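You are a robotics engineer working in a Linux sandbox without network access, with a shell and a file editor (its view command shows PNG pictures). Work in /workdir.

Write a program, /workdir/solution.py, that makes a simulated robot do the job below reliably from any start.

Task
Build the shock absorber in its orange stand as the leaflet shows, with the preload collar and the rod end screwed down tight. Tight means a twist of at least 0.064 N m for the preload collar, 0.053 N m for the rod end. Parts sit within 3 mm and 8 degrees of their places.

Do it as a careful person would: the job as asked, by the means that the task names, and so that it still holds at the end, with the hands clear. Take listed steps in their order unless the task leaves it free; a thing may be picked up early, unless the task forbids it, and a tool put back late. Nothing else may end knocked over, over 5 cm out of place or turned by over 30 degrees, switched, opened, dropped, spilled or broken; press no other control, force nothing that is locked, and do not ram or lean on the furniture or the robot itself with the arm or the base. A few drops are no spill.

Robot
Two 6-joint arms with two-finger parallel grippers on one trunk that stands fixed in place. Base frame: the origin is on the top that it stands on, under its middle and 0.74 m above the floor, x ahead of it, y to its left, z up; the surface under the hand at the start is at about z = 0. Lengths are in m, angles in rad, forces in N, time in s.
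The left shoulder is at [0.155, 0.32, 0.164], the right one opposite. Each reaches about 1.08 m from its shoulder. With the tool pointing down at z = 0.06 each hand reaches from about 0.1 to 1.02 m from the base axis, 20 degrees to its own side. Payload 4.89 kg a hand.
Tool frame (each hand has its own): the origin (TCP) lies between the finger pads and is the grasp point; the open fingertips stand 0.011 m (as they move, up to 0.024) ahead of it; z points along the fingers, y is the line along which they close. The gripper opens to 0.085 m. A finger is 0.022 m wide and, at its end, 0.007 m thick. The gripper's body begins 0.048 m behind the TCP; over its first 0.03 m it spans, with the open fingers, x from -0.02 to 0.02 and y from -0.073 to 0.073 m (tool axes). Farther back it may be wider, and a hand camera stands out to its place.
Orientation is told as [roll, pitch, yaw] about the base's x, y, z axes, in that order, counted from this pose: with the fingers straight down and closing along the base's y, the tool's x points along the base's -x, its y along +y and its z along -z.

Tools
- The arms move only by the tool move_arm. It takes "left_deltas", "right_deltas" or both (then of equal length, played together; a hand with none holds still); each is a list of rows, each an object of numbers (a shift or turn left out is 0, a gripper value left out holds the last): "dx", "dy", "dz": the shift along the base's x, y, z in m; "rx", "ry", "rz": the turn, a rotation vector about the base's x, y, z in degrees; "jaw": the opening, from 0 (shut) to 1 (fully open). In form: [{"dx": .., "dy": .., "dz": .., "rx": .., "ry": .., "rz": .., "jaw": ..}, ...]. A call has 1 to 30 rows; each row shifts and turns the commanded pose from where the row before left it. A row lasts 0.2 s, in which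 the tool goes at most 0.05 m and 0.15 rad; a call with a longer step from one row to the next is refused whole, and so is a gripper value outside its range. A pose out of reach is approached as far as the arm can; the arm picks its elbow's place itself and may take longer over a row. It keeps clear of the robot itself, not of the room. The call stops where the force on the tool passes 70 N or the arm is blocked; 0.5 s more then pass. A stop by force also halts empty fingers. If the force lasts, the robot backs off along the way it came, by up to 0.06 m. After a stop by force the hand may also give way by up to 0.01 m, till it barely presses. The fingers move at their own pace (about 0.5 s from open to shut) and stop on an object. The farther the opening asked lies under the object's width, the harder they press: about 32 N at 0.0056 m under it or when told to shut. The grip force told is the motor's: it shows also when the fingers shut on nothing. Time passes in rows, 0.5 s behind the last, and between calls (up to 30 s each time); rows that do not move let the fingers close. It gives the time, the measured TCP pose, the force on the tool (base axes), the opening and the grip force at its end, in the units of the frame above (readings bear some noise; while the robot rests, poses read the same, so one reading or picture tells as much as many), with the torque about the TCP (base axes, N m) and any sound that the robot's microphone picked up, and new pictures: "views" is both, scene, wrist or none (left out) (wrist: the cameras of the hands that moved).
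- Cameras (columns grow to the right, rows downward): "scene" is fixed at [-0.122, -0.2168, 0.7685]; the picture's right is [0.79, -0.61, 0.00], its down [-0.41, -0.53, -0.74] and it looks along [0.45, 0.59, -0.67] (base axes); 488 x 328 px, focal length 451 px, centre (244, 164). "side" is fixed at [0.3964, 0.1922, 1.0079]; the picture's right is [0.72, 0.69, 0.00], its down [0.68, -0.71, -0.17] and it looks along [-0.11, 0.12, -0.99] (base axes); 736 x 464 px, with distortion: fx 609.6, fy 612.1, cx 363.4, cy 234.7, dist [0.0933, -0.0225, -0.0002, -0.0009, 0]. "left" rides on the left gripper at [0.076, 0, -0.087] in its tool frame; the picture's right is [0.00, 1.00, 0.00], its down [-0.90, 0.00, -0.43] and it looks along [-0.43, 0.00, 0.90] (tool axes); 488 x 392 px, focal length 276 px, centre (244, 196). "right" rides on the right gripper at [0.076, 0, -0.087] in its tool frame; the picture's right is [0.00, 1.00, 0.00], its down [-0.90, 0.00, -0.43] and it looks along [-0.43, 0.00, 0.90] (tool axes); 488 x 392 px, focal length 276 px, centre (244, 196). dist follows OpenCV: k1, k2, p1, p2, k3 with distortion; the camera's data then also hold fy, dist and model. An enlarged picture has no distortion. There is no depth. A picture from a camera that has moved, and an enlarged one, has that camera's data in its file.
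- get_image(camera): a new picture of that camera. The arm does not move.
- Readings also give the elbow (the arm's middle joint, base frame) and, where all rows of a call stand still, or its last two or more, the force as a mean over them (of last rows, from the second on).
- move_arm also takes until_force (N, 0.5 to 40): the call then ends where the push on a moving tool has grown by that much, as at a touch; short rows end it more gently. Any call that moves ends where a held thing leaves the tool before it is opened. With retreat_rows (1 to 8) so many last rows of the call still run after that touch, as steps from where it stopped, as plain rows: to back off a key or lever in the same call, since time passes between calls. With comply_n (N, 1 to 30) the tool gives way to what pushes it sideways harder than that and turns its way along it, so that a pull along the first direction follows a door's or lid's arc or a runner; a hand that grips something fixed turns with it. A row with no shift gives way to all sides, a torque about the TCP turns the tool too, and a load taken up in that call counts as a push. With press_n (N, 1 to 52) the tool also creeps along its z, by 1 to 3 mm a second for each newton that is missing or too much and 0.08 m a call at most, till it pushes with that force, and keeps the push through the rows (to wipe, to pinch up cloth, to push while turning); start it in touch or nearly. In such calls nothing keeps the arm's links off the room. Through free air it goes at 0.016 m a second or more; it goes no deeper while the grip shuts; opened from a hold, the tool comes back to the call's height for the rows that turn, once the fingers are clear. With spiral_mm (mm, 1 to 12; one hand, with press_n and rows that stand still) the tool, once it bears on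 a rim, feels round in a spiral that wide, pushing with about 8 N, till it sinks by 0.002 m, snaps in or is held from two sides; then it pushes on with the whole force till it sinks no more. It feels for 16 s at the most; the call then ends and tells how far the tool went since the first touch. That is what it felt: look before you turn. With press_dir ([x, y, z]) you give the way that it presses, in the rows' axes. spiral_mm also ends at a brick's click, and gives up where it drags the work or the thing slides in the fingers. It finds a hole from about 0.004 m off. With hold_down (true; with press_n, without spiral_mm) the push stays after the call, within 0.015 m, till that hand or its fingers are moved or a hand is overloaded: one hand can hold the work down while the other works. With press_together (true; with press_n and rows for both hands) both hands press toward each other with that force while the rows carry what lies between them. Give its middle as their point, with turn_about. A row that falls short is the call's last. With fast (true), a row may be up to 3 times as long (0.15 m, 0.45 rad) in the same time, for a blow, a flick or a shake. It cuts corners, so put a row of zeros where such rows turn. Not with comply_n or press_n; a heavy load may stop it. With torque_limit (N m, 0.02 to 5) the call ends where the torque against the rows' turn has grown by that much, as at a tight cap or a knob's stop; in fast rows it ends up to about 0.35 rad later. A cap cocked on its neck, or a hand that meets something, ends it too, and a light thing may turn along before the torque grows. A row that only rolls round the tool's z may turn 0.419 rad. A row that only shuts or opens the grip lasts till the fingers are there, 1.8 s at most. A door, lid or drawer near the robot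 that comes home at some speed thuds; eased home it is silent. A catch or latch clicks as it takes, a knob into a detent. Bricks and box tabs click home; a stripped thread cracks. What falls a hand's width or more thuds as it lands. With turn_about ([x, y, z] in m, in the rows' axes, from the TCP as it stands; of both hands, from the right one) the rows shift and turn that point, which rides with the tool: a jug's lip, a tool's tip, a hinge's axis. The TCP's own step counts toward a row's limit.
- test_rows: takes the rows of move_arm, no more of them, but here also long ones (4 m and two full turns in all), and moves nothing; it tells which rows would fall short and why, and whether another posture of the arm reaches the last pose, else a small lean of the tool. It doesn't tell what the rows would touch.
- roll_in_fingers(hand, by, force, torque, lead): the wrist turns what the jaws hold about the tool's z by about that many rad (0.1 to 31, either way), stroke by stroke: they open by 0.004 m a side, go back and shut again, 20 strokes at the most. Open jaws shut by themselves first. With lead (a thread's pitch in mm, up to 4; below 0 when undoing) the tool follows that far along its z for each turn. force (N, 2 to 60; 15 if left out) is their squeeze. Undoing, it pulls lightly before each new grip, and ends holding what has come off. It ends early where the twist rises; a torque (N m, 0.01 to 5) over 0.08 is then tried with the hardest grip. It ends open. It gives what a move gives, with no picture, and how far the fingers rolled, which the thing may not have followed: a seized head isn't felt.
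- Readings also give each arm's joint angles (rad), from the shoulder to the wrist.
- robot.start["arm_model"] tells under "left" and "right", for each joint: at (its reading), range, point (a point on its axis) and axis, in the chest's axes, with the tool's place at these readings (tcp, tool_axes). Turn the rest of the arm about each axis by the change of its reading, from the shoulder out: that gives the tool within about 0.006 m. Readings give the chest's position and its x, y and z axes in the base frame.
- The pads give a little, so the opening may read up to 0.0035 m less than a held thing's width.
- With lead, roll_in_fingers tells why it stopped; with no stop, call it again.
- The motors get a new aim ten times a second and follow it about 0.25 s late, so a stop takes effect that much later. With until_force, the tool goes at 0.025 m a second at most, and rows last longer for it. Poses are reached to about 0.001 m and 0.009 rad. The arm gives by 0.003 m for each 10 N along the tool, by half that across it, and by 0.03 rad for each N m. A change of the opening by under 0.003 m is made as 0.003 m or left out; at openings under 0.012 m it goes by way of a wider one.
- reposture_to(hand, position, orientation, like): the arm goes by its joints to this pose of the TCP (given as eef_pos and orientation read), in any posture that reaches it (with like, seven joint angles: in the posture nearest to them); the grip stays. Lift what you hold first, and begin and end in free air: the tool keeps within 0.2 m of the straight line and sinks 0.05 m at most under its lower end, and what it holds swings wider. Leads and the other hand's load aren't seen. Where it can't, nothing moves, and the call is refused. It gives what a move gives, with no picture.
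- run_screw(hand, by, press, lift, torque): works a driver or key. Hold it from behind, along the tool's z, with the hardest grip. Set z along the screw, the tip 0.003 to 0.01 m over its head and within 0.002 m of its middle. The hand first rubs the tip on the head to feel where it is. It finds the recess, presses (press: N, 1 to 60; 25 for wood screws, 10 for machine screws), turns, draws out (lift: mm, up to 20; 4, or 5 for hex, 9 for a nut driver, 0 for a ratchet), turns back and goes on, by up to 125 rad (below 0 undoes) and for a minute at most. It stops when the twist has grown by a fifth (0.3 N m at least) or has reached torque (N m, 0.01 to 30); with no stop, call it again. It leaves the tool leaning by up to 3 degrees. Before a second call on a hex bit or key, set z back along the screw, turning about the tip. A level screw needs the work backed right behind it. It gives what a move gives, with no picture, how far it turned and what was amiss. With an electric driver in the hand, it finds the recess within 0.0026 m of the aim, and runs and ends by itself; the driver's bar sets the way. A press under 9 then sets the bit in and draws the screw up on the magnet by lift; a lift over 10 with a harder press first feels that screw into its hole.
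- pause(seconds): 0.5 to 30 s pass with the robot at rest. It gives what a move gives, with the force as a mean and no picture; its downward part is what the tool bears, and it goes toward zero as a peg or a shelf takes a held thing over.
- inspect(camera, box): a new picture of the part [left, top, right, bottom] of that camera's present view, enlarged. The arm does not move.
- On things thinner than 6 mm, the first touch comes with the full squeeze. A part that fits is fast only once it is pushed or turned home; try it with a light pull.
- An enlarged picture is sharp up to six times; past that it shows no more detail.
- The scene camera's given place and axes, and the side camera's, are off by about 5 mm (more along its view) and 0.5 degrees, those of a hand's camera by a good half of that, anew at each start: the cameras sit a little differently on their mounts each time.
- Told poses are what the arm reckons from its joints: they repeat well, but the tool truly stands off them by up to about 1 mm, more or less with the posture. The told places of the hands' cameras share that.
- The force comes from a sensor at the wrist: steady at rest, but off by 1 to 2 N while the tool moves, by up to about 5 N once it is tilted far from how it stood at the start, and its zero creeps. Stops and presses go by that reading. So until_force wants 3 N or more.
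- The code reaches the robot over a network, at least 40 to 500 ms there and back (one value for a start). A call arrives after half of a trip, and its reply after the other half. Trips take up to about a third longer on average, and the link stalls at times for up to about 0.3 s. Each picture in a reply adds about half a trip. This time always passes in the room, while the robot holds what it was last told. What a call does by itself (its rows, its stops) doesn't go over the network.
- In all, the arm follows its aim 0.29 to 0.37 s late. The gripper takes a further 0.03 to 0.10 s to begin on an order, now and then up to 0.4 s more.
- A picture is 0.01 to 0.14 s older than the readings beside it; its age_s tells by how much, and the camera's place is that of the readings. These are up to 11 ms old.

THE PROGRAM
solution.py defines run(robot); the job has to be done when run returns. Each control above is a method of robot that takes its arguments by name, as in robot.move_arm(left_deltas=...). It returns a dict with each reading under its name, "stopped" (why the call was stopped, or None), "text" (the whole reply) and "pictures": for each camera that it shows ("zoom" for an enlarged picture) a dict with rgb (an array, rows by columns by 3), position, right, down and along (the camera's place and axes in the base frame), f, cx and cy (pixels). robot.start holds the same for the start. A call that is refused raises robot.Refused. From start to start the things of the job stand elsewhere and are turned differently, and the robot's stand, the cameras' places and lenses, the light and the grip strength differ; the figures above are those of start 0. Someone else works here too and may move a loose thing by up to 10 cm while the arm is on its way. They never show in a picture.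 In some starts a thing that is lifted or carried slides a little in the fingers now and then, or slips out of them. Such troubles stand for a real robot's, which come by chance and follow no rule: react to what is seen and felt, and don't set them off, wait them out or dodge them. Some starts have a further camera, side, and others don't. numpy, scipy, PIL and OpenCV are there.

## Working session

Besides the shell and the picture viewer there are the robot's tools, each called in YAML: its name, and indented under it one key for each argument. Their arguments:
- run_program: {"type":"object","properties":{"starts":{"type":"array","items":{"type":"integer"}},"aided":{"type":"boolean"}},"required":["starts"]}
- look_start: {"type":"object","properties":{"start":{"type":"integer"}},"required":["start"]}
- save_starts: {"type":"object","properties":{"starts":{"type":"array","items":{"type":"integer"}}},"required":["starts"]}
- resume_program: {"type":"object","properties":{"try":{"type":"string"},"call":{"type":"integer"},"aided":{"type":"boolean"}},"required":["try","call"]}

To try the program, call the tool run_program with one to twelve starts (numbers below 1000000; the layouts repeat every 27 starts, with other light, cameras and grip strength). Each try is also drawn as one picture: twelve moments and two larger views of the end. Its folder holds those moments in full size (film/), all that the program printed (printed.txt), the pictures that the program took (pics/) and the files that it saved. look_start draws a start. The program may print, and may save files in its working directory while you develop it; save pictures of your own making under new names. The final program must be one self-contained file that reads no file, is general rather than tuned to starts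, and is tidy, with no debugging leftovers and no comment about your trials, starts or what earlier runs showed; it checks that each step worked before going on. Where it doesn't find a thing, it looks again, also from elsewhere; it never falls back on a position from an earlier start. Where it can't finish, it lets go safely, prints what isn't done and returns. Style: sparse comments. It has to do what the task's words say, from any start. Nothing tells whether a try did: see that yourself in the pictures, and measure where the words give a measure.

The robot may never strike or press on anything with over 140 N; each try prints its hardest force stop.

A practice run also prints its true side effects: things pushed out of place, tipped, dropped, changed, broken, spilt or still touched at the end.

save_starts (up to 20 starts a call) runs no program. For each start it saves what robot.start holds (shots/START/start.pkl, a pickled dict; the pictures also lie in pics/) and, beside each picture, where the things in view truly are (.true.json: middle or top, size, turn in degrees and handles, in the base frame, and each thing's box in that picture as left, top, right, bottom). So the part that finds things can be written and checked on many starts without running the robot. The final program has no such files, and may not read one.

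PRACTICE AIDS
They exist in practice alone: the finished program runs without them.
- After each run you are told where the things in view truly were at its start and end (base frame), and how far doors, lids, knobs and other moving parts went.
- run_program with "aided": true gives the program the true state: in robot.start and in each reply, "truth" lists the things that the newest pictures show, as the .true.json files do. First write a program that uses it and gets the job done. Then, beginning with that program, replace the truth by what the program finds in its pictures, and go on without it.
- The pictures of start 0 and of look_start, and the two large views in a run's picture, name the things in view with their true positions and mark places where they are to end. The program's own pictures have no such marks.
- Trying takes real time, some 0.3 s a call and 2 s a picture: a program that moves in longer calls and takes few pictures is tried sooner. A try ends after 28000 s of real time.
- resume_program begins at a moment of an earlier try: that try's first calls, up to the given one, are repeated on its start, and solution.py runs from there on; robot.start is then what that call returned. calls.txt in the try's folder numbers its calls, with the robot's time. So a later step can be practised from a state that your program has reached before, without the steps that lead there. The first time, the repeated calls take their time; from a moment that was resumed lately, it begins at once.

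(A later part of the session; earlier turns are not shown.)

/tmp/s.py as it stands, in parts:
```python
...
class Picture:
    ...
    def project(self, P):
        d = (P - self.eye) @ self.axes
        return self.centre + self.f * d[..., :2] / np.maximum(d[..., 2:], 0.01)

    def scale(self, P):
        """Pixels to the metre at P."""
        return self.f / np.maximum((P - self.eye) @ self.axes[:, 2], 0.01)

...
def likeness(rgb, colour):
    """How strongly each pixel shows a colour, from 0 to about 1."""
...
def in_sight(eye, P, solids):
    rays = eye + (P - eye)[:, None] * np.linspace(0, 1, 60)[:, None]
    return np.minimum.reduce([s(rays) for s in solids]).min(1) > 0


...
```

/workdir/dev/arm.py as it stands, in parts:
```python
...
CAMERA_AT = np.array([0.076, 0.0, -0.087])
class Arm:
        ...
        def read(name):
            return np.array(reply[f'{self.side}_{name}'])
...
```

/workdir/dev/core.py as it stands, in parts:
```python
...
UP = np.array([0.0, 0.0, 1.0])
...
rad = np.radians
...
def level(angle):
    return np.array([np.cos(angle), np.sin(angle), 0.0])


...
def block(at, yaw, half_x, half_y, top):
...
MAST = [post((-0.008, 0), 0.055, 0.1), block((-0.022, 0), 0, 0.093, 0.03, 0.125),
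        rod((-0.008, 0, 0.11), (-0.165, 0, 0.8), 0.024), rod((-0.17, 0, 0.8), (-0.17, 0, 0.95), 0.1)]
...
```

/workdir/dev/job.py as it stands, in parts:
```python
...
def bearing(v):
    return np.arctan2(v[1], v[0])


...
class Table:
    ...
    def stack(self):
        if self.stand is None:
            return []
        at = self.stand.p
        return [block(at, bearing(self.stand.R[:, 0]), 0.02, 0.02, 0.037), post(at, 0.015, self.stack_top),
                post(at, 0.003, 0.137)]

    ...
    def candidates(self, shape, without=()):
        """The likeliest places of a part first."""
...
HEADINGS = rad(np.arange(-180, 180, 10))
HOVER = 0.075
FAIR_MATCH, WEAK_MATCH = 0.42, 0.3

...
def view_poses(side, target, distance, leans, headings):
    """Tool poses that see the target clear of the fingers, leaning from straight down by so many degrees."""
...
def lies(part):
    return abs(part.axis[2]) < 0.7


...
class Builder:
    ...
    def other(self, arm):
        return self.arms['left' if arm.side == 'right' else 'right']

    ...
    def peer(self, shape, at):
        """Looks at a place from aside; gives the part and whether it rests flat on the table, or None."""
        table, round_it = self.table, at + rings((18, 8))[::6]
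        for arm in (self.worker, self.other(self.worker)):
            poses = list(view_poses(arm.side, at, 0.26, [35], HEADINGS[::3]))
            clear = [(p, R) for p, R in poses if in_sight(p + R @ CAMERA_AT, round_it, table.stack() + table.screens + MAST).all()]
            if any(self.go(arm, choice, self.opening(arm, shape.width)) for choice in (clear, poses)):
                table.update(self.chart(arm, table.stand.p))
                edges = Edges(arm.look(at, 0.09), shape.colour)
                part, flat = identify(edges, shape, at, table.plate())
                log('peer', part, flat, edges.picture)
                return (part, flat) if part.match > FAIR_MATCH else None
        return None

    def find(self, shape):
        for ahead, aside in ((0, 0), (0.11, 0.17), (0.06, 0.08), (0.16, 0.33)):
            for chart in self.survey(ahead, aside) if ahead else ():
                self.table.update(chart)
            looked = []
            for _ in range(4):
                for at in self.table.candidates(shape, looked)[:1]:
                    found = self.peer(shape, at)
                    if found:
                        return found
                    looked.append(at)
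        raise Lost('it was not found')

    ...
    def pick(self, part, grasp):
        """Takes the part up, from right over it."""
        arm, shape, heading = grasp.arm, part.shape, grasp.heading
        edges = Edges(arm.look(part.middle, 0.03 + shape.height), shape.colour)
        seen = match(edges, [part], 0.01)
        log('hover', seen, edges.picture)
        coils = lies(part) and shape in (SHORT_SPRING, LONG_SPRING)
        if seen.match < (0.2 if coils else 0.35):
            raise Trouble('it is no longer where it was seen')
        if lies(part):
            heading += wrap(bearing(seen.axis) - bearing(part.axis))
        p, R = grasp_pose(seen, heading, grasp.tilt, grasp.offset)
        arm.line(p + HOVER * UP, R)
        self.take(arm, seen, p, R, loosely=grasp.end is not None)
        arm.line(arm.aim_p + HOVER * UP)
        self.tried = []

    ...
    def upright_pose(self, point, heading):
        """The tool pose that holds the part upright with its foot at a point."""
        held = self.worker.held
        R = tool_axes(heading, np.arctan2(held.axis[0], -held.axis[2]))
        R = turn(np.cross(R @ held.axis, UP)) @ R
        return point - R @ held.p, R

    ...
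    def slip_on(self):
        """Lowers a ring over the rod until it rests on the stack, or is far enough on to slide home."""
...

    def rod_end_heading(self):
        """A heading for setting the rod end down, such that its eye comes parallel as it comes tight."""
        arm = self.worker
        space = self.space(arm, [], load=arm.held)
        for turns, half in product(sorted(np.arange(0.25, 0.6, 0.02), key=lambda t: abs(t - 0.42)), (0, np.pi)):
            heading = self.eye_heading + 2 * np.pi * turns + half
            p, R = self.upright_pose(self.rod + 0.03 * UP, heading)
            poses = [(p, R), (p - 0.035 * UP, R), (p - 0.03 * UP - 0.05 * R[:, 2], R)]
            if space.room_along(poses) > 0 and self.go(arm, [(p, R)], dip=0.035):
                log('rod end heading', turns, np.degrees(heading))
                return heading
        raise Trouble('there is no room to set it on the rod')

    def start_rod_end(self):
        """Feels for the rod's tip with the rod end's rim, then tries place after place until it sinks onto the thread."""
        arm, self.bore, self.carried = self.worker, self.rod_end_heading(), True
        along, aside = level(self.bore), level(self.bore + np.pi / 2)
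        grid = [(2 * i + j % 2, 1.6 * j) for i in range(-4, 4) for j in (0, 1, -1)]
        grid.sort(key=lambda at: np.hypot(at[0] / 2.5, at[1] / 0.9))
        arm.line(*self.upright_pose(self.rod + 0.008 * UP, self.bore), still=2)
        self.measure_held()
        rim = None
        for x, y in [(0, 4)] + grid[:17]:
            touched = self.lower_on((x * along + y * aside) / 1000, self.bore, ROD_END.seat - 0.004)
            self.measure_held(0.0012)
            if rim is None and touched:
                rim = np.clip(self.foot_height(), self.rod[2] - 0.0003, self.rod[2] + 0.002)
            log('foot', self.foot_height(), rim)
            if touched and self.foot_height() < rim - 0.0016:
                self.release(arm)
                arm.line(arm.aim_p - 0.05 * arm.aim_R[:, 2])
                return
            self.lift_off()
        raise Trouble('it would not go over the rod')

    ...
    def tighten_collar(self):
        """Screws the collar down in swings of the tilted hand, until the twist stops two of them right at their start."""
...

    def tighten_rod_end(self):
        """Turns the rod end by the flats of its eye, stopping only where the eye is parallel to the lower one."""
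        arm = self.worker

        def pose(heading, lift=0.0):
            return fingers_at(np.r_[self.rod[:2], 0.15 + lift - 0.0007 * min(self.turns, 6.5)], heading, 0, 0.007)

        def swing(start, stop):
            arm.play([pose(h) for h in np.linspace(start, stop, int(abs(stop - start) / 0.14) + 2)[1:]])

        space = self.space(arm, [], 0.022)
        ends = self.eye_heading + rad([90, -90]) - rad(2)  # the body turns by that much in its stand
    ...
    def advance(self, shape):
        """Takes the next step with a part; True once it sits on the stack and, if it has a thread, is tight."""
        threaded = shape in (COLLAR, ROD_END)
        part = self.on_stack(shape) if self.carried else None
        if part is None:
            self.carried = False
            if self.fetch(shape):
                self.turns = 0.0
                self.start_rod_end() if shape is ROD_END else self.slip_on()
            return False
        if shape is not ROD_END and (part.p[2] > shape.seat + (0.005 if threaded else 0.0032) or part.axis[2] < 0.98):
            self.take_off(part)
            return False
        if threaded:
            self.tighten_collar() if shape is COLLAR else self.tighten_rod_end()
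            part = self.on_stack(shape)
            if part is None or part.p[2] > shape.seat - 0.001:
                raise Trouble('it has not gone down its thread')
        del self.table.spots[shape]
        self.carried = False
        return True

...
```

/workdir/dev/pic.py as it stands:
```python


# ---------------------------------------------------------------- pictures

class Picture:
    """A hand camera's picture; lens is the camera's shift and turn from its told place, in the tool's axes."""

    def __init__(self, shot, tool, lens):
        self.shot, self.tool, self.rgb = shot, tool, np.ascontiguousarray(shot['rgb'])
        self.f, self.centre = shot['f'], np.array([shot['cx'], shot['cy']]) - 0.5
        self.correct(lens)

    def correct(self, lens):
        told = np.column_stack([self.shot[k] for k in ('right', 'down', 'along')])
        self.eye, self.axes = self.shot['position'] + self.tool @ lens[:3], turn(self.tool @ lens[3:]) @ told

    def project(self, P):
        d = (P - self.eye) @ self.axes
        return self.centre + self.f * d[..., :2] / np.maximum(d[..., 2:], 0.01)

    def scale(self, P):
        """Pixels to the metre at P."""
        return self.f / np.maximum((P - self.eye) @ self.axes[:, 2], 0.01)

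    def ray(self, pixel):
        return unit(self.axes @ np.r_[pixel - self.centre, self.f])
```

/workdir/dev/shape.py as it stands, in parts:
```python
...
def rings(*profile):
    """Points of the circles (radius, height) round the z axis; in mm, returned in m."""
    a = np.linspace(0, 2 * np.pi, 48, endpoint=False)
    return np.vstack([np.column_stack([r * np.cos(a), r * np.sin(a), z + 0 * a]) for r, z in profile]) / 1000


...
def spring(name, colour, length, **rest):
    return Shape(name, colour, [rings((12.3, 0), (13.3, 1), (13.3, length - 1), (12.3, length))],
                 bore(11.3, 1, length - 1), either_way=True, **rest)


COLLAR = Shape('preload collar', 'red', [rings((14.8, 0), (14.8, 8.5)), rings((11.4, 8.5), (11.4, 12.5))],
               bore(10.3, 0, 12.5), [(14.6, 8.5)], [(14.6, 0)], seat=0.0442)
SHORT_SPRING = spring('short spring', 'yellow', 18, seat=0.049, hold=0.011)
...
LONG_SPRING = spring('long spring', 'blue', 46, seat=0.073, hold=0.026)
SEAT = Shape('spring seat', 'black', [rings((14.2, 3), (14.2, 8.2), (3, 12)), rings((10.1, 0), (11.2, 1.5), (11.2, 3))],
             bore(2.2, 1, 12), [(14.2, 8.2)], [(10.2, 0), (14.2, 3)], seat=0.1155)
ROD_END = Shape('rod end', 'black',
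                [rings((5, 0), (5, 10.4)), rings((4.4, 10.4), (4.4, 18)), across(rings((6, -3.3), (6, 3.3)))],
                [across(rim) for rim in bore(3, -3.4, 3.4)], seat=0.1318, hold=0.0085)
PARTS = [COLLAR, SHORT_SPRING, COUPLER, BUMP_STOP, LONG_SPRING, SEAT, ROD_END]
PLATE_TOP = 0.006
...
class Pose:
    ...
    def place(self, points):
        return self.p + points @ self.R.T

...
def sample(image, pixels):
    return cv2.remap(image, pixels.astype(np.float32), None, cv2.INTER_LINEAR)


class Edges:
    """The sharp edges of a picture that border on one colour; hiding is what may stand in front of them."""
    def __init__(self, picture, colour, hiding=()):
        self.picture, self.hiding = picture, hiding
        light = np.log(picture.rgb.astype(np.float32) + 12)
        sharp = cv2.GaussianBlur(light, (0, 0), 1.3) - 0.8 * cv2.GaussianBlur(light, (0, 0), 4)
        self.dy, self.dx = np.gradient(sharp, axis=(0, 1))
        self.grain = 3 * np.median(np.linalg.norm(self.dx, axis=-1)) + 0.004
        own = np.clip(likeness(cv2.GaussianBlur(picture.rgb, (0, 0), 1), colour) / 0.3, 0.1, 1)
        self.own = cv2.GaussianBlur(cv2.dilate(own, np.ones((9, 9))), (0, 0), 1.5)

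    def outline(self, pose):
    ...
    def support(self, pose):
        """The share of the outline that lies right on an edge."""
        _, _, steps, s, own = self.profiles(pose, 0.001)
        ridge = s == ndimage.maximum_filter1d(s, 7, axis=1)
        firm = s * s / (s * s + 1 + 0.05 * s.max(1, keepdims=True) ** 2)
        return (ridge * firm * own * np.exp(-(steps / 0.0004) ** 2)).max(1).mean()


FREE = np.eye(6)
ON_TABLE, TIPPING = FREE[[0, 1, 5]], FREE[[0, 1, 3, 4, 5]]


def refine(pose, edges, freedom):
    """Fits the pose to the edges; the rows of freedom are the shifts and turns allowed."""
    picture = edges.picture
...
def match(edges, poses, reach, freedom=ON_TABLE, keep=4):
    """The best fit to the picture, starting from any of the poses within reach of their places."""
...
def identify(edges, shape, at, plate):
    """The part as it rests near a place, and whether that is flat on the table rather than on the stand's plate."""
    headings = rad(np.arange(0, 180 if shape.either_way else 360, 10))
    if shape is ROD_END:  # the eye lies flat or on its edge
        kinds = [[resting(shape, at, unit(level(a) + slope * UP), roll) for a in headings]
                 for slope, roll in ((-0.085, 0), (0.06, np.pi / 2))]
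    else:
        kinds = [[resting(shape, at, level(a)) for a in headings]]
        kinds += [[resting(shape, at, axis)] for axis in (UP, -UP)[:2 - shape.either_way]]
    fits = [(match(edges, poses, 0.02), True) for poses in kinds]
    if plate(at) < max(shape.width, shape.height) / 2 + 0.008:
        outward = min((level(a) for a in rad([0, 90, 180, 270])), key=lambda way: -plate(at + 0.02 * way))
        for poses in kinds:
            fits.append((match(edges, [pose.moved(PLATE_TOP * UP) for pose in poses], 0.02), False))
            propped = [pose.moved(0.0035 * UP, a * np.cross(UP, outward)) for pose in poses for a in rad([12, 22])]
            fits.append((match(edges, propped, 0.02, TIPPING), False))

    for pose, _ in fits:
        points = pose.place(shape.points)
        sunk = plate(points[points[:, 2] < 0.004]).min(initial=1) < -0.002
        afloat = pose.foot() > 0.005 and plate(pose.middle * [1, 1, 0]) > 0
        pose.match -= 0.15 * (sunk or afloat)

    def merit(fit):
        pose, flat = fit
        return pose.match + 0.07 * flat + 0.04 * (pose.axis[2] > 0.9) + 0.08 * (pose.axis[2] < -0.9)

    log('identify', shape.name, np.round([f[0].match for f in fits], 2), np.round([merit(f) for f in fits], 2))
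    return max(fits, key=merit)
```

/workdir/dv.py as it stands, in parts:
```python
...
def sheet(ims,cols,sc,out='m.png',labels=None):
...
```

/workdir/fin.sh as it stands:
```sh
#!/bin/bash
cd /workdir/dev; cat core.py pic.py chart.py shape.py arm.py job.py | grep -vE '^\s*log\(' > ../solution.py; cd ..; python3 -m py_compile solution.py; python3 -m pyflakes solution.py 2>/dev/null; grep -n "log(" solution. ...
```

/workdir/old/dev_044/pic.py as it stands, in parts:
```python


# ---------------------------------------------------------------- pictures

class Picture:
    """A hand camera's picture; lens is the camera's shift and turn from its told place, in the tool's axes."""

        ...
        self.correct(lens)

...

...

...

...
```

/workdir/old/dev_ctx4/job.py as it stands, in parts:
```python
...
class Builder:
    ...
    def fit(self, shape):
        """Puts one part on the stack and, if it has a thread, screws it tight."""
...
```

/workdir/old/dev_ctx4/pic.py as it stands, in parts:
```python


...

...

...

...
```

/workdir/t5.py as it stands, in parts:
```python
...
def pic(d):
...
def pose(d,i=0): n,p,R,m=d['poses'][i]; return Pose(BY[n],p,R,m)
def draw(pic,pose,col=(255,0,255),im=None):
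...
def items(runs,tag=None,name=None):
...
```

```bash
cd /workdir && for f in runs/04[0-8]_*/log.txt; do awk -v f=$f '/ grasp /{g=$0} /hover/{h=$0} / grip /{ if (h ~ /rod end/ && $4<0.011) {print f, g; print "   " h; print "   " $0}}' $f; done | cut -c1-170
```

```text
runs/045_start12/log.txt 361   703 grasp right True [179.8279  53.    ] (0, 0) None
   362   703 hover <rod end [183.7  70.2   4.8] ax [ 1.    0.01 -0.08] m 0.70 err [-1.3 -0.8 -0.2] tilt 95> 
   367   712 grip 0.01 38.4 [-0.0009 -0.0006  0.001 ]
runs/045_start3/log.txt 305   518 grasp right True [139.8576  53.    ] (0, 0) None
   306   518 hover <rod end [273.4 416.7   4.8] ax [ 0.76 -0.64 -0.08] m 0.71 err [ 0.4 -0.3 -0.2] tilt 95> 
   311   525 grip 0.0101 36.8 [-0.0003  0.0004  0.0009]
runs/045_start6/log.txt 317   534 grasp right True [-20. -12.] (0, 0) -12.000000000000002
   318   534 hover <rod end [185.1 387.8   4.8] ax [ 0.56 -0.82 -0.08] m 0.80 err [ 0.1 -0.2 -0.2] tilt 95> 
   323   542 grip 0.01 33.6 [ 0.0002  0.0001 -0.0002]
runs/047_start35/log.txt 453   734 grasp right True [139.9042  47.    ] (0, 0) None
   454   734 hover <rod end [352.2 282.6   4.8] ax [ 0.76 -0.65 -0.08] m 0.78 err [-0.8 -0.4 -0.2] tilt 95> 
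   459   743 grip 0.0101 28.0 [0.0005 0.0004 0.0001]
runs/047_start36/log.txt 543  1060 grasp right True [-94.4334 -25.    ] (0, 0) -25.0
   544  1060 hover <rod end [ 93.9 302.1   4.8] ax [-0.09 -0.99 -0.08] m 0.73 err [-0.1  1.1 -0.2] tilt 95> 
   549  1070 grip 0.0099 25.0 [-0.0005 -0.0002  0.0006]
runs/047_start36/log.txt 695  1251 grasp left True [110.  56.] (-0.006, 0) 56.0
   696  1251 hover <rod end [119.6 328.9   4.8] ax [-0.89  0.44 -0.08] m 0.65 err [ 1.6 -1.1 -0.2] tilt 95> 
   701  1260 grip 0.0 17.7 [ 0.0002 -0.0005  0.0003]
runs/047_start40/log.txt 545   959 grasp right True [39.0733 47.    ] (0, 0) None
   546   959 hover <rod end [230.1 327.1   4.8] ax [-0.77 -0.63 -0.08] m 0.84 err [ 1.1  0.1 -0.2] tilt 95> 
   551   968 grip 0.0099 21.2 [-0.0003  0.0001  0.001 ]
runs/048_start41/log.txt 660  1222 grasp left True [292.5811  47.    ] (0, 0) None
   661  1222 hover <rod end [225.1 -54.4   4.8] ax [-0.4   0.91 -0.08] m 0.43 err [ 0.1 -0.4 -1.2] tilt 86> 
   666  1230 grip 0.0099 24.1 [ 0.     -0.0005 -0.0004]
```

```bash
cd /workdir && sed -n '/^658/,$p' runs/048_start41/log.txt | cut -c1-200 | head -90; cat runs/048_start41/printed.txt | tail -8; grep -h "rod end [0-9]" runs/04[56]_*/log.txt | awk '$5>5.5' | cut -c1-60 | head -50
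```

```text
658  1215 identify rod end [0.42] [0.49]
658  1215 peer <rod end [224.6 -54.    4.8] ax [-0.38  0.92 -0.08] m 0.42 err [-0.4  0.  -1.2] tilt 86> True 
660  1222 grasp left True [292.5811  47.    ] (0, 0) None
661  1222 hover <rod end [225.1 -54.4   4.8] ax [-0.4   0.91 -0.08] m 0.43 err [ 0.1 -0.4 -1.2] tilt 86> 
666  1230 grip 0.0099 24.1 [ 0.     -0.0005 -0.0004]
669  1238 rod end heading 0.41000000000000014 147.7078915200693
671  1240 held <rod end [ 299.9 -130.   156.4] ax [0. 0. 1.] m 0.43 err [ 0.9 -1.  -0.6] tilt 9>  <rod end [ 299.9 -130.   157.2] ax [0. 0. 1.] m 0.43 err [ 0.9 -1.   0.2] tilt 9>
674  1245 lowered True [-0.0021 -0.0034  0.    ] 0.13429947573561862 0.1318
675  1245 held <rod end [ 297.7 -134.2  147.9] ax [0. 0. 1.] m 0.43 err [ 1.7 -1.2 -1.1] tilt 9>  <rod end [ 297.7 -134.2  147.9] ax [0. 0. 1.] m 0.43 err [ 1.7 -1.2 -1.1] tilt 9>
675  1245 foot 0.13429947573561862 0.13470000000000001
679  1251 lowered True [-0.  0.  0.] 0.13261950988775706 0.1318
680  1251 held <rod end [ 299.3 -129.7  146.2] ax [-0. -0.  1.] m 0.43 err [ 0.3 -0.7 -0.8] tilt 7>  <rod end [ 299.3 -129.7  146.3] ax [-0. -0.  1.] m 0.43 err [ 0.3 -0.7 -0.7] tilt 7>
680  1251 foot 0.13261950988775706 0.13470000000000001
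685  1256 stack <rod end [ 299.6 -130.2  145.3] ax [0. 0. 1.] m 0.70 err [-0.4 -0.2  0.3] tilt 0>  -0.00014776224635215662
692  1268 TROUBLE the fingers did not close on its eye
697  1274 stack <rod end [ 299.7 -130.3  144.8] ax [0. 0. 1.] m 0.65 err [-0.3 -0.3 -0.2] tilt 0>  -0.000696427684707901
704  1284 TROUBLE the fingers did not close on its eye
709  1290 stack <rod end [ 299.6 -130.1  144.9] ax [0. 0. 1.] m 0.64 err [-0.4 -0.1 -0.1] tilt 0>  -0.0005009913802008215
716  1300 TROUBLE the fingers did not close on its eye
721  1305 stack <rod end [ 299.7 -130.3  145. ] ax [0. 0. 1.] m 0.64 err [-0.3 -0.3 -0. ] tilt 0>  -0.00047172861257621657
728  1316 TROUBLE the fingers did not close on its eye
733  1321 stack <rod end [ 299.7 -130.3  144.9] ax [0. 0. 1.] m 0.65 err [-0.3 -0.3 -0.1] tilt 0>  -0.0005326025742700136
740  1332 TROUBLE the fingers did not close on its eye
745  1337 stack <rod end [ 299.5 -130.   144.9] ax [0. 0. 1.] m 0.64 err [-0.5  0.  -0.1] tilt 0>  -0.0005585247466854404
752  1348 TROUBLE the fingers did not close on its eye
757  1353 stack <rod end [ 299.6 -130.1  145.1] ax [0. 0. 1.] m 0.64 err [-0.4 -0.1  0.1] tilt 0>  -0.0003953504634156557
764  1364 TROUBLE the fingers did not close on its eye
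769  1369 stack <rod end [ 299.7 -130.3  144.9] ax [0. 0. 1.] m 0.65 err [-0.3 -0.3 -0.1] tilt 0>  -0.0005767524664629098
776  1380 TROUBLE the fingers did not close on its eye
781  1385 stack <rod end [ 299.6 -130.1  144.5] ax [0. 0. 1.] m 0.67 err [-0.4 -0.1 -0.5] tilt 0>  -0.0009140030578643765
788  1396 TROUBLE the fingers did not close on its eye
793  1402 stack <rod end [ 299.7 -130.4  145.1] ax [0. 0. 1.] m 0.65 err [-0.3 -0.4  0.1] tilt 0>  -0.00036262470529715984
800  1412 TROUBLE the fingers did not close on its eye
805  1418 stack <rod end [ 299.7 -130.2  145. ] ax [0. 0. 1.] m 0.64 err [-0.3 -0.2  0. ] tilt 0>  -0.0004460395982396892
812  1428 TROUBLE the fingers did not close on its eye
817  1434 stack <rod end [ 299.6 -130.1  144.7] ax [0. 0. 1.] m 0.65 err [-0.4 -0.1 -0.3] tilt 0>  -0.0007173455142823748
824  1444 TROUBLE the fingers did not close on its eye
829  1450 stack <rod end [ 299.7 -130.3  144.8] ax [0. 0. 1.] m 0.67 err [-0.3 -0.3 -0.2] tilt 0>  -0.0006568129139359891
836  1460 TROUBLE the fingers did not close on its eye
841  1466 stack <rod end [ 299.6 -130.2  144.8] ax [0. 0. 1.] m 0.66 err [-0.4 -0.2 -0.2] tilt 0>  -0.0006293876691348954
848  1477 TROUBLE the fingers did not close on its eye
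853  1482 stack <rod end [ 299.8 -130.4  144.9] ax [0. 0. 1.] m 0.64 err [-0.2 -0.4 -0.1] tilt 0>  -0.0005565818966240255
860  1493 TROUBLE the fingers did not close on its eye
865  1498 stack <rod end [ 299.6 -130.1  144.9] ax [0. 0. 1.] m 0.64 err [-0.4 -0.1 -0.1] tilt 0>  -0.0005238395081277047
872  1509 TROUBLE the fingers did not close on its eye
877  1514 stack <rod end [ 299.7 -130.3  145.2] ax [0. 0. 1.] m 0.64 err [-0.3 -0.3  0.2] tilt 0>  -0.0002825469825543103
884  1525 TROUBLE the fingers did not close on its eye
889  1531 stack <rod end [ 299.7 -130.2  144.8] ax [0. 0. 1.] m 0.66 err [-0.3 -0.2 -0.2] tilt 0>  -0.000666525057973294
896  1541 TROUBLE the fingers did not close on its eye
901  1547 stack <rod end [ 299.6 -130.1  145. ] ax [0. 0. 1.] m 0.64 err [-0.4 -0.1 -0. ] tilt 0>  -0.0004660567964174245
908  1557 TROUBLE the fingers did not close on its eye
913  1562 stack <rod end [ 299.7 -130.3  145. ] ax [0. 0. 1.] m 0.66 err [-0.3 -0.3 -0. ] tilt 0>  -0.00045506103528980546
920  1573 TROUBLE the fingers did not close on its eye
925  1578 stack <rod end [ 299.7 -130.2  145.1] ax [0. 0. 1.] m 0.67 err [-0.3 -0.2  0.1] tilt 0>  -0.00030328512167676625
932  1589 TROUBLE the fingers did not close on its eye
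937  1594 stack <rod end [ 299.6 -130.2  145. ] ax [0. 0. 1.] m 0.64 err [-0.4 -0.2  0. ] tilt 0>  -0.0004289384874000268
944  1605 TROUBLE the fingers did not close on its eye
rod end: the fingers did not close on its eye
rod end: the fingers did not close on its eye
rod end: the fingers did not close on its eye
rod end: the fingers did not close on its eye
rod end: the fingers did not close on its eye
rod end: the fingers did not close on its eye
Not done, gave up on the rod end. Still to fit: rod end.
calls 948 t 1613.0 cpu 50
360   692 rod end 5.92 0.03
364   705 rod end 6.42 0.17
439   923 rod end 5.92 0.04
443   937 rod end 6.42 0.19
410   823 rod end 5.92 0.02
414   837 rod end 6.42 0.18
404   721 rod end 5.92 0.03
408   734 rod end 6.42 0.17
383   715 rod end 5.92 0.02
387   728 rod end 6.42 0.18
435   785 rod end 5.92 0.03
439   798 rod end 6.42 0.17
360   670 rod end 5.92 0.03
364   682 rod end 6.42 0.19
418   778 rod end 5.92 0.03
422   791 rod end 6.42 0.17
407   720 rod end 5.92 0.02
411   733 rod end 6.42 0.19
344   683 rod end 5.92 0.02
348   696 rod end 6.42 0.17
363   799 rod end 5.92 0.03
367   813 rod end 6.42 0.17
361   672 rod end 5.92 0.03
365   685 rod end 6.42 0.19
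438   903 rod end 5.92 0.01
442   917 rod end 6.42 0.19
385   794 rod end 5.92 0.02
389   808 rod end 6.42 0.18
```

```bash
cd /workdir && cat > t14.py <<'E'
from t5 import *
import t5
from multiprocessing import Pool
def f(d):
    q=pose(d); t=d['truth'].get(q.shape.name); P=pic(d); e=Edges(P,q.shape.colour)
    sb=d['truth']['shock body']['centre']; plate=block(np.array(sb),0,.03,.042,.006)
    got=[]
    t5.log=lambda tag,n,a,b: got.append(a)
    part,flat=identify(e,q.shape,q.middle*[1,1,0],plate)
    ok=t is not None and np.linalg.norm((part.middle-t['centre'])[:2])<.012
    if not ok and part.match>.1 or ok and 45<t['tilt']<135:
        print(d['run'],d['n'],q.shape.name,part.middle,t and (t['centre'],t['tilt']),part.match,got[0],flat)
        return draw(P,part),'%s %d %.2f'%(d['run'],d['n'],part.match)
if __name__=='__main__':
  D=list(items('04[0-8]_*','peer','long spring'))+list(items('04[0-8]_*','peer','short spring'))
  R=[r for r in Pool(8).map(f,D) if r]
  sheet([r[0] for r in R],6,3.2/6,labels=[r[1] for r in R])
E
python3 t14.py
```

```text
047_start28 310 long spring [0.3441 0.3002 0.023 ] ([0.326, 0.336, 0.017], 80) 0.10702587105245726 [0.12 0.11] True
047_start28 314 long spring [0.3268 0.3416 0.0133] ([0.326, 0.336, 0.017], 80) 0.32559960676109606 [0.33 0.2 ] True
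047_start28 318 long spring [ 0.3254 -0.1274  0.0133] ([0.326, 0.336, 0.017], 80) 0.2913408631433059 [0.29 0.24] True
047_start36 381 long spring [ 0.3232 -0.1998  0.0133] ([0.205, 0.353, 0.014], 90) 0.29404794615217644 [0.29 0.25] True
047_start36 397 long spring [0.2038 0.3521 0.0133] ([0.205, 0.353, 0.014], 90) 0.3246199652142787 [0.32 0.22] True
047_start36 402 long spring [ 0.3303 -0.1851  0.023 ] ([0.205, 0.353, 0.014], 90) 0.27944994456004824 [0.32 0.28] True
047_start31 190 short spring [ 0.4398 -0.244   0.0133] ([0.441, -0.245, 0.013], 90) 0.543850827744893 [0.54 0.41] True
047_start31 233 short spring [ 0.3827 -0.0969  0.0133] ([0.384, -0.097, 0.013], 90) 0.5463758151687578 [0.55 0.41] True
047_start40 422 long spring [ 0.3249 -0.1663  0.023 ] ([0.148, 0.098, 0.023], 0) 0.27560049444944185 [0.28 0.28] True
047_start40 426 long spring [ 0.3079 -0.1873  0.0133] ([0.148, 0.098, 0.023], 0) 0.2716300713977986 [0.27 0.23] True
046_start25 257 long spring [ 0.3042 -0.0356  0.0133] ([0.164, 0.303, 0.023], 0) 0.38797066234630806 [0.39 0.28] True
046_start25 261 long spring [ 0.3018 -0.0583  0.0133] ([0.164, 0.303, 0.023], 0) 0.3985093819276092 [0.4  0.15] True
047_start36 418 long spring [0.2029 0.354  0.0133] ([0.205, 0.353, 0.014], 90) 0.5323010094398536 [0.53 0.23] True
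047_start28 334 long spring [0.3226 0.3382 0.0133] ([0.326, 0.336, 0.017], 80) 0.4420025913805432 [0.44 0.22] True
047_start36 373 long spring [0.2037 0.3554 0.0133] ([0.205, 0.353, 0.014], 90) 0.4698805282773455 [0.47 0.21] True
047_start36 377 long spring [0.2048 0.3547 0.0133] ([0.205, 0.353, 0.014], 90) 0.3290824703435604 [0.33 0.2 ] True
047_start31 242 short spring [ 0.3835 -0.0951  0.0133] ([0.384, -0.097, 0.013], 90) 0.5102145954755137 [0.51 0.22] True
```

View /workdir/m.png

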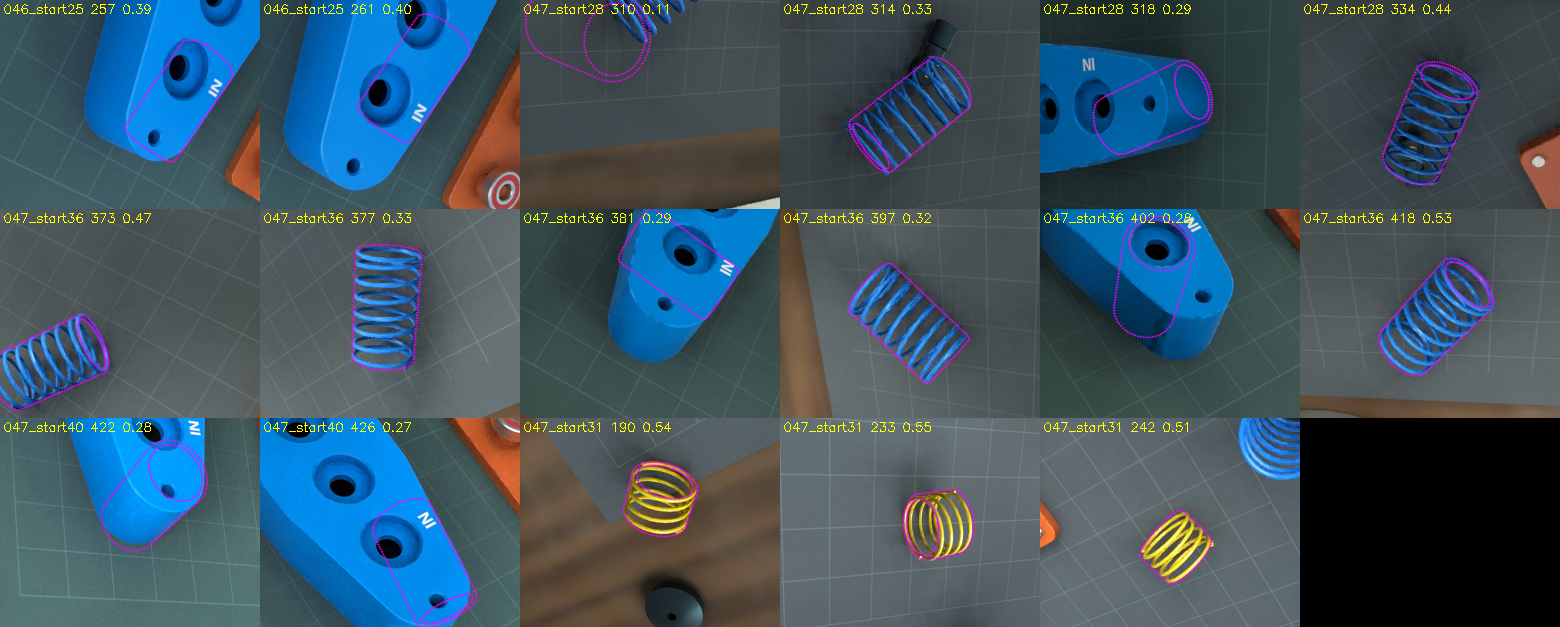

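```bash
cd /workdir && cat > t15.py <<'E'
from t5 import *
import t5,collections
from multiprocessing import Pool
def striped(e,pose):
    P=e.picture; shape=pose.shape
    mask=(likeness(cv2.GaussianBlur(P.rgb,(0,0),1),shape.colour)>0.2).astype(np.uint8)
    n=int(0.005*P.scale(pose.middle))
    mixed=cv2.morphologyEx(mask,cv2.MORPH_GRADIENT,np.ones((n,n)))
    pts=pose.place(rings(*((r,z) for r in (4,8) for z in np.linspace(.1,.9,9)*shape.height*1000)))
    a=sample(mixed.astype(np.float32),P.project(pts)[None]).mean()
    s=np.hypot(np.linalg.norm(e.dx,axis=-1),np.linalg.norm(e.dy,axis=-1))
    b=np.median(sample(s,P.project(pts)[None]))/e.grain
    return a,b
def f(d):
    q=pose(d); t=d['truth'].get(q.shape.name); P=pic(d); e=Edges(P,q.shape.colour)
    ok=t is not None and np.linalg.norm((q.middle-t['centre'])[:2])<.012
    return d['tag'],q.shape.name,bool(ok),bool(lies(q)),q.match,*striped(e,q)
if __name__=='__main__':
  D=list(items('04[0-8]_*','peer,hover','long spring'))+list(items('04[0-8]_*','peer,hover','short spring'))
  out=collections.defaultdict(list)
  for r in Pool(8).map(f,D):
     if r[4]>.1: out[r[:4]].append(r[4:])
  for k,v in sorted(out.items()):
     v=np.array(v); print(k,len(v),'m',np.percentile(v[:,0],[0,50,100]).round(2),'a',np.percentile(v[:,1],[0,10,50,100]).round(2),'b',np.percentile(v[:,2],[0,10,50,100]).round(2))
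E
python3 t15.py
```

```text
('hover', 'long spring', True, False) 30 m [0.48 0.58 0.69] a [0.33 0.39 0.43 0.99] b [0.47 0.5  0.58 9.53]
('hover', 'long spring', True, True) 2 m [0.25 0.27 0.29] a [0.99 1.   1.   1.  ] b [1.95 2.04 2.37 2.78]
('hover', 'short spring', True, False) 31 m [0.6  0.67 0.69] a [0.08 0.13 0.19 0.27] b [0.42 0.43 0.47 0.54]
('hover', 'short spring', True, True) 4 m [0.19 0.39 0.45] a [0.91 0.93 0.99 1.  ] b [4.98 5.33 6.27 6.98]
('peer', 'long spring', False, False) 3 m [0.27 0.27 0.31] a [0.19 0.19 0.19 0.19] b [0.85 0.85 0.86 0.93]
('peer', 'long spring', False, True) 5 m [0.2  0.29 0.39] a [0.01 0.03 0.09 0.81] b [0.61 0.62 0.73 2.65]
('peer', 'long spring', True, False) 30 m [0.48 0.6  0.74] a [0.93 0.98 1.   1.  ] b [ 4.45  4.85  6.08 11.43]
('peer', 'long spring', True, True) 6 m [0.33 0.4  0.56] a [0.99 0.99 1.   1.  ] b [3.09 3.54 5.02 6.47]
('peer', 'short spring', True, False) 31 m [0.51 0.66 0.74] a [0.78 0.82 0.85 0.92] b [2.1  2.75 3.59 6.61]
('peer', 'short spring', True, True) 4 m [0.51 0.55 0.59] a [0.91 0.94 1.   1.  ] b [ 7.26  8.35 11.52 13.65]
```

```bash
cd /workdir && python3 - <<'E'
import re
s=open('dev/shape.py').read()
s=s.replace("""        own = np.clip(likeness(cv2.GaussianBlur(picture.rgb, (0, 0), 1), colour) / 0.3, 0.1, 1)
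        self.own = cv2.GaussianBlur(cv2.dilate(own, np.ones((9, 9))), (0, 0), 1.5)
""","""        self.tint = np.clip(likeness(cv2.GaussianBlur(picture.rgb, (0, 0), 1), colour) / 0.3, 0.1, 1)
        self.own = cv2.GaussianBlur(cv2.dilate(self.tint, np.ones((9, 9))), (0, 0), 1.5)
""")
s=s.replace("""        return (ridge * firm * own * np.exp(-(steps / 0.0004) ** 2)).max(1).mean()
""","""        return (ridge * firm * own * np.exp(-(steps / 0.0004) ** 2)).max(1).mean()

    def stripes(self, pose):
        \"\"\"The share of the inside in which the colour comes and goes, as between the coils of a spring.\"\"\"
        window = np.ones((int(0.005 * self.picture.scale(pose.middle)),) * 2)
        mixed = cv2.morphologyEx(np.float32(self.tint > 0.67), cv2.MORPH_GRADIENT, window)
        inside = rings(*product((4, 8), np.linspace(100, 900, 9) * pose.shape.height))
        return sample(mixed, self.picture.project(pose.place(inside))[None]).mean()
""")
s=s.replace("PARTS = [COLLAR,","SPRINGS = (SHORT_SPRING, LONG_SPRING)\nPARTS = [COLLAR,")
s=s.replace("""        return pose.match + 0.07 * flat + 0.04 * (pose.axis[2] > 0.9) + 0.08 * (pose.axis[2] < -0.9)
""","""        on_edge = shape is ROD_END and abs(pose.R[2, 1]) < 0.7
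        return pose.match + 0.07 * flat + 0.04 * (pose.axis[2] > 0.9) + 0.08 * (pose.axis[2] < -0.9) - 0.13 * on_edge
""")
s=s.replace("""    return max(fits, key=merit)
""","""    part, flat = max(fits, key=merit)
    if shape in SPRINGS:
        part.match += 0.4 * (edges.stripes(part) - 0.6)
    return part, flat
""")
open('dev/shape.py','w').write(s)
s=open('dev/job.py').read()
s=s.replace("lies(part) and shape in (SHORT_SPRING, LONG_SPRING)","lies(part) and shape in SPRINGS")
s=s.replace("""        if seen.match < (0.2 if coils else 0.35):""","""        if seen.match < (0.15 if coils else 0.35):""")
s=s.replace("""    def rod_end_heading(self):
        \"\"\"A heading for setting the rod end down, such that its eye comes parallel as it comes tight.\"\"\"
        arm = self.worker
        space = self.space(arm, [], load=arm.held)
        for turns, half in product(sorted(np.arange(0.25, 0.6, 0.02), key=lambda t: abs(t - 0.42)), (0, np.pi)):
            heading = self.eye_heading + 2 * np.pi * turns + half
""","""    def rod_end_heading(self):
        \"\"\"A heading for setting the rod end down, such that its eye comes parallel as it comes tight.\"\"\"
        arm = self.worker
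        space, roll = self.space(arm, [], load=arm.held), np.pi / 2 * (abs(arm.held.R[1, 1]) > 0.7)
        for turns, half in product(sorted(np.arange(0.25, 0.6, 0.02), key=lambda t: abs(t - 0.42)), (0, np.pi)):
            self.bore = self.eye_heading + 2 * np.pi * turns + half
            heading = self.bore + roll
""")
s=s.replace("""        arm, self.bore, self.carried = self.worker, self.rod_end_heading(), True
        along, aside = level(self.bore), level(self.bore + np.pi / 2)
""","""        arm, heading = self.worker, self.rod_end_heading()
        self.carried = True
        along, aside = level(heading), level(heading + np.pi / 2)
""")
s=s.replace("self.upright_pose(self.rod + 0.008 * UP, self.bore), still=2)","self.upright_pose(self.rod + 0.008 * UP, heading), still=2)")
s=s.replace("/ 1000, self.bore, ROD_END.seat - 0.004)","/ 1000, heading, ROD_END.seat - 0.004)")
s=s.replace("""        if threaded:
            self.tighten_collar() if shape is COLLAR else self.tighten_rod_end()
""","""        if threaded:
            if shape is COLLAR:
                self.tighten_collar()
            else:
                self.tighten_rod_end(part)
""")
s=s.replace("""    def tighten_rod_end(self):
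        \"\"\"Turns the rod end by the flats of its eye, stopping only where the eye is parallel to the lower one.\"\"\"
        arm = self.worker
""","""    def tighten_rod_end(self, part):
        \"\"\"Turns the rod end by the flats of its eye, stopping only where the eye is parallel to the lower one.\"\"\"
        arm = self.worker
        if abs(part.R[:, 1] @ level(self.bore)) < np.cos(rad(25)):
            self.bore = bearing(part.R[:, 1])
""")
s=s.replace("""                self.start_rod_end() if shape is ROD_END else self.slip_on()
""","""                (self.start_rod_end if shape is ROD_END else self.slip_on)()
""")
open('dev/job.py','w').write(s)
E
cat > t14.py <<'E'
from t5 import *
import t5
from multiprocessing import Pool
def f(d):
    q=pose(d); t=d['truth'].get(q.shape.name); P=pic(d); e=Edges(P,q.shape.colour)
    sb=d['truth']['shock body']['centre']; plate=block(np.array(sb),0,.03,.042,.006)
    got=[]
    t5.log=lambda tag,n,a,b: got.append(a)
    part,flat=identify(e,q.shape,q.middle*[1,1,0],plate)
    ok=t is not None and np.linalg.norm((part.middle-t['centre'])[:2])<.012
    if (not ok and part.match>.36 or ok and part.match<.5) and not (d['run']=='047_start28' and q.shape is SEAT):
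        print(d['run'],d['n'],q.shape.name,part.middle,t and (t['centre'],t['tilt']),part.match.round(2),got[0],flat)
        return draw(P,part),'%s %d %.2f %s'%(d['run'][4:],d['n'],part.match,ok)
if __name__=='__main__':
  D=[d for d in items('04[0-8]_*','peer') if 'shock body' in d['truth']]
  R=[r for r in Pool(8).map(f,D) if r]
  sheet([r[0] for r in R],6,3.2/6,labels=[r[1] for r in R])
E
python3 t14.py
```

```text
047_start40 578 rod end [0.2443 0.1729 0.0058] ([0.331, 0.355, 0.005], 95) 0.41 [0.08 0.41 0.23 0.17 0.21 0.23] True
047_start31 540 rod end [ 0.1641 -0.0955  0.0048] ([0.165, -0.095, 0.005], 95) 0.34 [0.34 0.45] True
047_start28 314 long spring [0.3268 0.3416 0.0133] ([0.326, 0.336, 0.017], 80) 0.49 [0.33 0.2 ] True
047_start36 377 long spring [0.2048 0.3547 0.0133] ([0.205, 0.353, 0.014], 90) 0.48 [0.33 0.2 ] True
047_start36 397 long spring [0.2038 0.3521 0.0133] ([0.205, 0.353, 0.014], 90) 0.48 [0.32 0.22] True
048_start41 637 rod end [ 0.2411 -0.1318  0.0048] ([0.241, -0.132, 0.005], 95) 0.48 [0.48 0.53] True
045_start15 329 rod end [0.2097 0.0941 0.0048] ([0.21, 0.094, 0.005], 95) 0.48 [0.48 0.42] True
047_start28 69 preload collar [0.2547 0.1554 0.0063] ([0.255, 0.154, 0.006], 0) 0.47 [0.31 0.47 0.34] True
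048_start41 83 preload collar [ 0.2198 -0.1114  0.0063] ([0.219, -0.111, 0.006], 0) 0.49 [0.22 0.49 0.3 ] True
047_start35 248 spring coupler [0.2693 0.485  0.0142] ([0.261, 0.389, 0.007], 0) 0.44 [0.44 0.15] True
```

View /workdir/m.png

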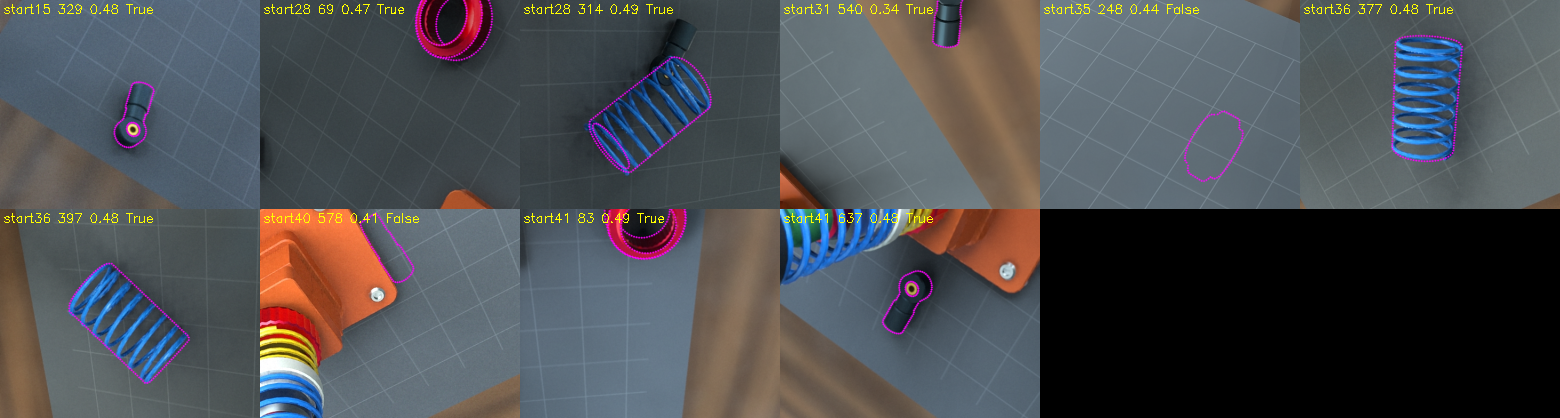

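```bash
cd /workdir && python3 - <<'E'
s=open('dev/job.py').read()
s=s.replace("FAIR_MATCH, WEAK_MATCH = 0.42, 0.3","GOOD_MATCH, FAIR_MATCH, WEAK_MATCH = 0.52, 0.42, 0.3")
s=s.replace("""        \"\"\"Looks at a place from aside; gives the part and whether it rests flat on the table, or None.\"\"\"
        table, round_it = self.table, at + rings((18, 8))[::6]
        for arm in (self.worker, self.other(self.worker)):
            poses = list(view_poses(arm.side, at, 0.26, [35], HEADINGS[::3]))
            clear = [(p, R) for p, R in poses if in_sight(p + R @ CAMERA_AT, round_it, table.stack() + table.screens + MAST).all()]
""","""        \"\"\"Looks at a place from aside; gives the part and whether it rests flat on the table, or None.\"\"\"
        table, round_it = self.table, at + rings((18, 8))[::6]
        hiding = table.stack() + table.screens + MAST
        for arm in (self.worker, self.other(self.worker)):
            poses = list(view_poses(arm.side, at, 0.26, [35], HEADINGS[::3]))
            clear = [(p, R) for p, R in poses if in_sight(p + R @ CAMERA_AT, round_it, hiding).all()]
""")
s=s.replace("""            looked = []
            for _ in range(4):
                for at in self.table.candidates(shape, looked)[:1]:
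                    found = self.peer(shape, at)
                    if found:
                        return found
                    looked.append(at)
        raise Lost""","""            looked, fits = [], []
            while len(looked) < 4 and all(part.match < GOOD_MATCH for part, _ in fits):
                looked += self.table.candidates(shape, looked)[:1] or [self.rod]
                fits += filter(None, [self.peer(shape, looked[-1])])
            if fits:
                return max(fits, key=lambda fit: fit[0].match)
        raise Lost""")
s=s.replace("""            looked, fits = [], []
            while len(looked) < 4 and all(part.match < GOOD_MATCH for part, _ in fits):
                looked += self.table.candidates(shape, looked)[:1] or [self.rod]
                fits += filter(None, [self.peer(shape, looked[-1])])
""","""            looked, fits = [], []
            while len(looked) < 4 and all(part.match < GOOD_MATCH for part, _ in fits):
                places = self.table.candidates(shape, looked)
                if not places:
                    break
                looked.append(places[0])
                fits += filter(None, [self.peer(shape, places[0])])
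""")
open('dev/job.py','w').write(s)
E
cat dev/e24.py; cat dev/e25.py; cat rs.py; ./fin.sh
```

```text
def experiment(robot):
    rng=np.random.default_rng(int(abs(robot.start['pictures']['scene']['rgb'].astype(int).sum())%100000))
    dropped=set(); play=Arm.play
    def drop_play(self,poses,jaw=None,**o):
        if self.held and jaw is None and not o and len(poses)>7 and self.held.shape.name not in dropped and abs(self.aim_p[2]-poses[-1][0][2])+apart(self.aim_p,poses[-1][0])>.08:
            dropped.add(self.held.shape.name)
            if rng.random()<.8:
                k=rng.integers(1,len(poses)-3); play(self,poses[:k]); n=self.held.shape.name; j=self.jaw; self.held=None
                play(self,poses[k:k+2],self.width+.012); self.grip(j); robot.pause(seconds=2)
                log('DROPPED',n,self.p)
                raise Trouble('it slipped out of the fingers')
        return play(self,poses,jaw,**o)
    Arm.play=drop_play
    real_run(robot)
def experiment(robot):
    global identify
    real=identify; fool={s.name:True for s in (COLLAR,BUMP_STOP,SEAT)}
    def fooled(edges,shape,at,plate):
        part,flat=real(edges,shape,at,plate)
        if fool.get(shape.name) and part.match>FAIR_MATCH:
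            f=resting(shape,part.middle,-part.axis); f.match=part.match
            if f.axis[2]>.9 or shape.name in getattr(REC,'truth') and REC.truth[shape.name]['tilt']>150: fool[shape.name]=False
            else: return f,flat
        return part,flat
    identify=fooled
    real_run(robot)
import sys,glob,re
for r in sorted(glob.glob('/workdir/runs/'+sys.argv[1]+'*/log.txt')):
    L=open(r).read().splitlines(); f=lambda t:[l for l in L if re.match(r'\s*\d+\s+\d+ '+t,l)]
    num=lambda l,i:l.split()[i]
    print(r.split('/')[-2],'oracle',len(f('ORACLE')),'nopath',len(f('NOPATH')),'setdown',len(f('set down')),'thud',len(f('SOUND')),'askew',len(f('askew')),'lowered',len(f('lowered')),
      'foot',' '.join('%.1f'%(1000*float(num(l,3))) for l in f('foot')),'| stack',' '.join(re.search(r' m (\S+)',l).group(1)[1:]+'/%.1f'%(1000*float(l.split()[-1])) for l in f('stack')),'| collar',f('collar')[-1].split()[3] if f('collar') else None,'twist',f(r'rod end \d')[-1].split()[4:] if f(r'rod end \d') else None)
solution.py: 387: 125
solution.py: 417: 129
solution.py: 535: 123
solution.py: 998: 122
solution.py: 1146: 121
solution.py: 1176: 124
solution.py: 1183: 121
solution.py: 1230: 121
solution.py: 1336: 122
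solution.py: 1363: 124
solution.py: 1393: 122
 1560  9353 75686 solution.py
```

```bash
cd /workdir && awk 'length>120{print FNR": "$0}' solution.py; cat > unused.py <<'E'
import ast,re,collections
s=open('solution.py').read(); t=ast.parse(s)
loads=collections.Counter(); stores=collections.Counter()
for n in ast.walk(t):
    if isinstance(n,ast.Name): (loads if isinstance(n.ctx,ast.Load) else stores)[n.id]+=1
    if isinstance(n,ast.Attribute): (loads if isinstance(n.ctx,ast.Load) else stores)[n.attr]+=1
    if isinstance(n,(ast.FunctionDef,ast.ClassDef)): stores[n.name]+=1
    if isinstance(n,ast.alias): stores[n.asname or n.name]+=1
print('never read:',[k for k in stores if not loads[k]])
for f in ast.walk(t):
    if isinstance(f,ast.FunctionDef):
        L={n.id for n in ast.walk(f) if isinstance(n,ast.Name) and isinstance(n.ctx,ast.Load)}
        S={n.id for n in ast.walk(f) if isinstance(n,ast.Name) and isinstance(n.ctx,ast.Store)}|{a.arg for a in f.args.args}
        if S-L-{'_','self'}: print(f.name,S-L-{'_','self'})
E
python3 unused.py
```

```text
387:             return np.clip(ratio.min(-1), 0, 1) * np.clip(1 - 4 * np.ptp(self.rgb, axis=-1) / (self.rgb.max(-1) + 8.0), 0, 1)
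417:         after = np.minimum(ndimage.maximum_filter1d(light, 5, axis=0, origin=-2), self.ground.min(-1)[np.r_[12:480, [479] * 12]])
535:         return Pose(self.shape, self.middle + shift + turn(spin) @ (self.p - self.middle), turn(spin) @ self.R, self.match)
998:                 probes += [(p - z * UP, R) for z in np.linspace(0, dip, 6)[1:]] + [(at - dip * UP, R) for at, _ in probes]
1146:             ways += [(heading, 2 * np.abs(spokes @ level(heading + np.pi / 2)).max()) for heading in HEADINGS if cramped]
1176:         tiers = [(upright + slanted, [(0, 0)]), (upright + slanted, shifted), (slanted + upright, [(0, 0)] + shifted, True),
1183:         if any(apart(at, part.middle) < 0.01 and (old.arm, old.tilt, old.offset) == (grasp.arm, grasp.tilt, grasp.offset)
1230:         places = [at for at in places if min(s(at) for s in space.solids + space.robot_solids) > 0.05 < apart(at, arm.p)]
1336:         """Feels for the rod's tip with the rod end's rim, then tries place after place until it sinks onto the thread."""
1363:         poses = [(p, R) for p, R in poses if shape is not ROD_END or abs((p + R @ CAMERA_AT - at) @ level(self.bore)) > 0.1]
1393:         """Screws the collar down in swings of the tilted hand, until the twist stops two of them right at their start."""
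never read: ['run', '__init__', '_']
```

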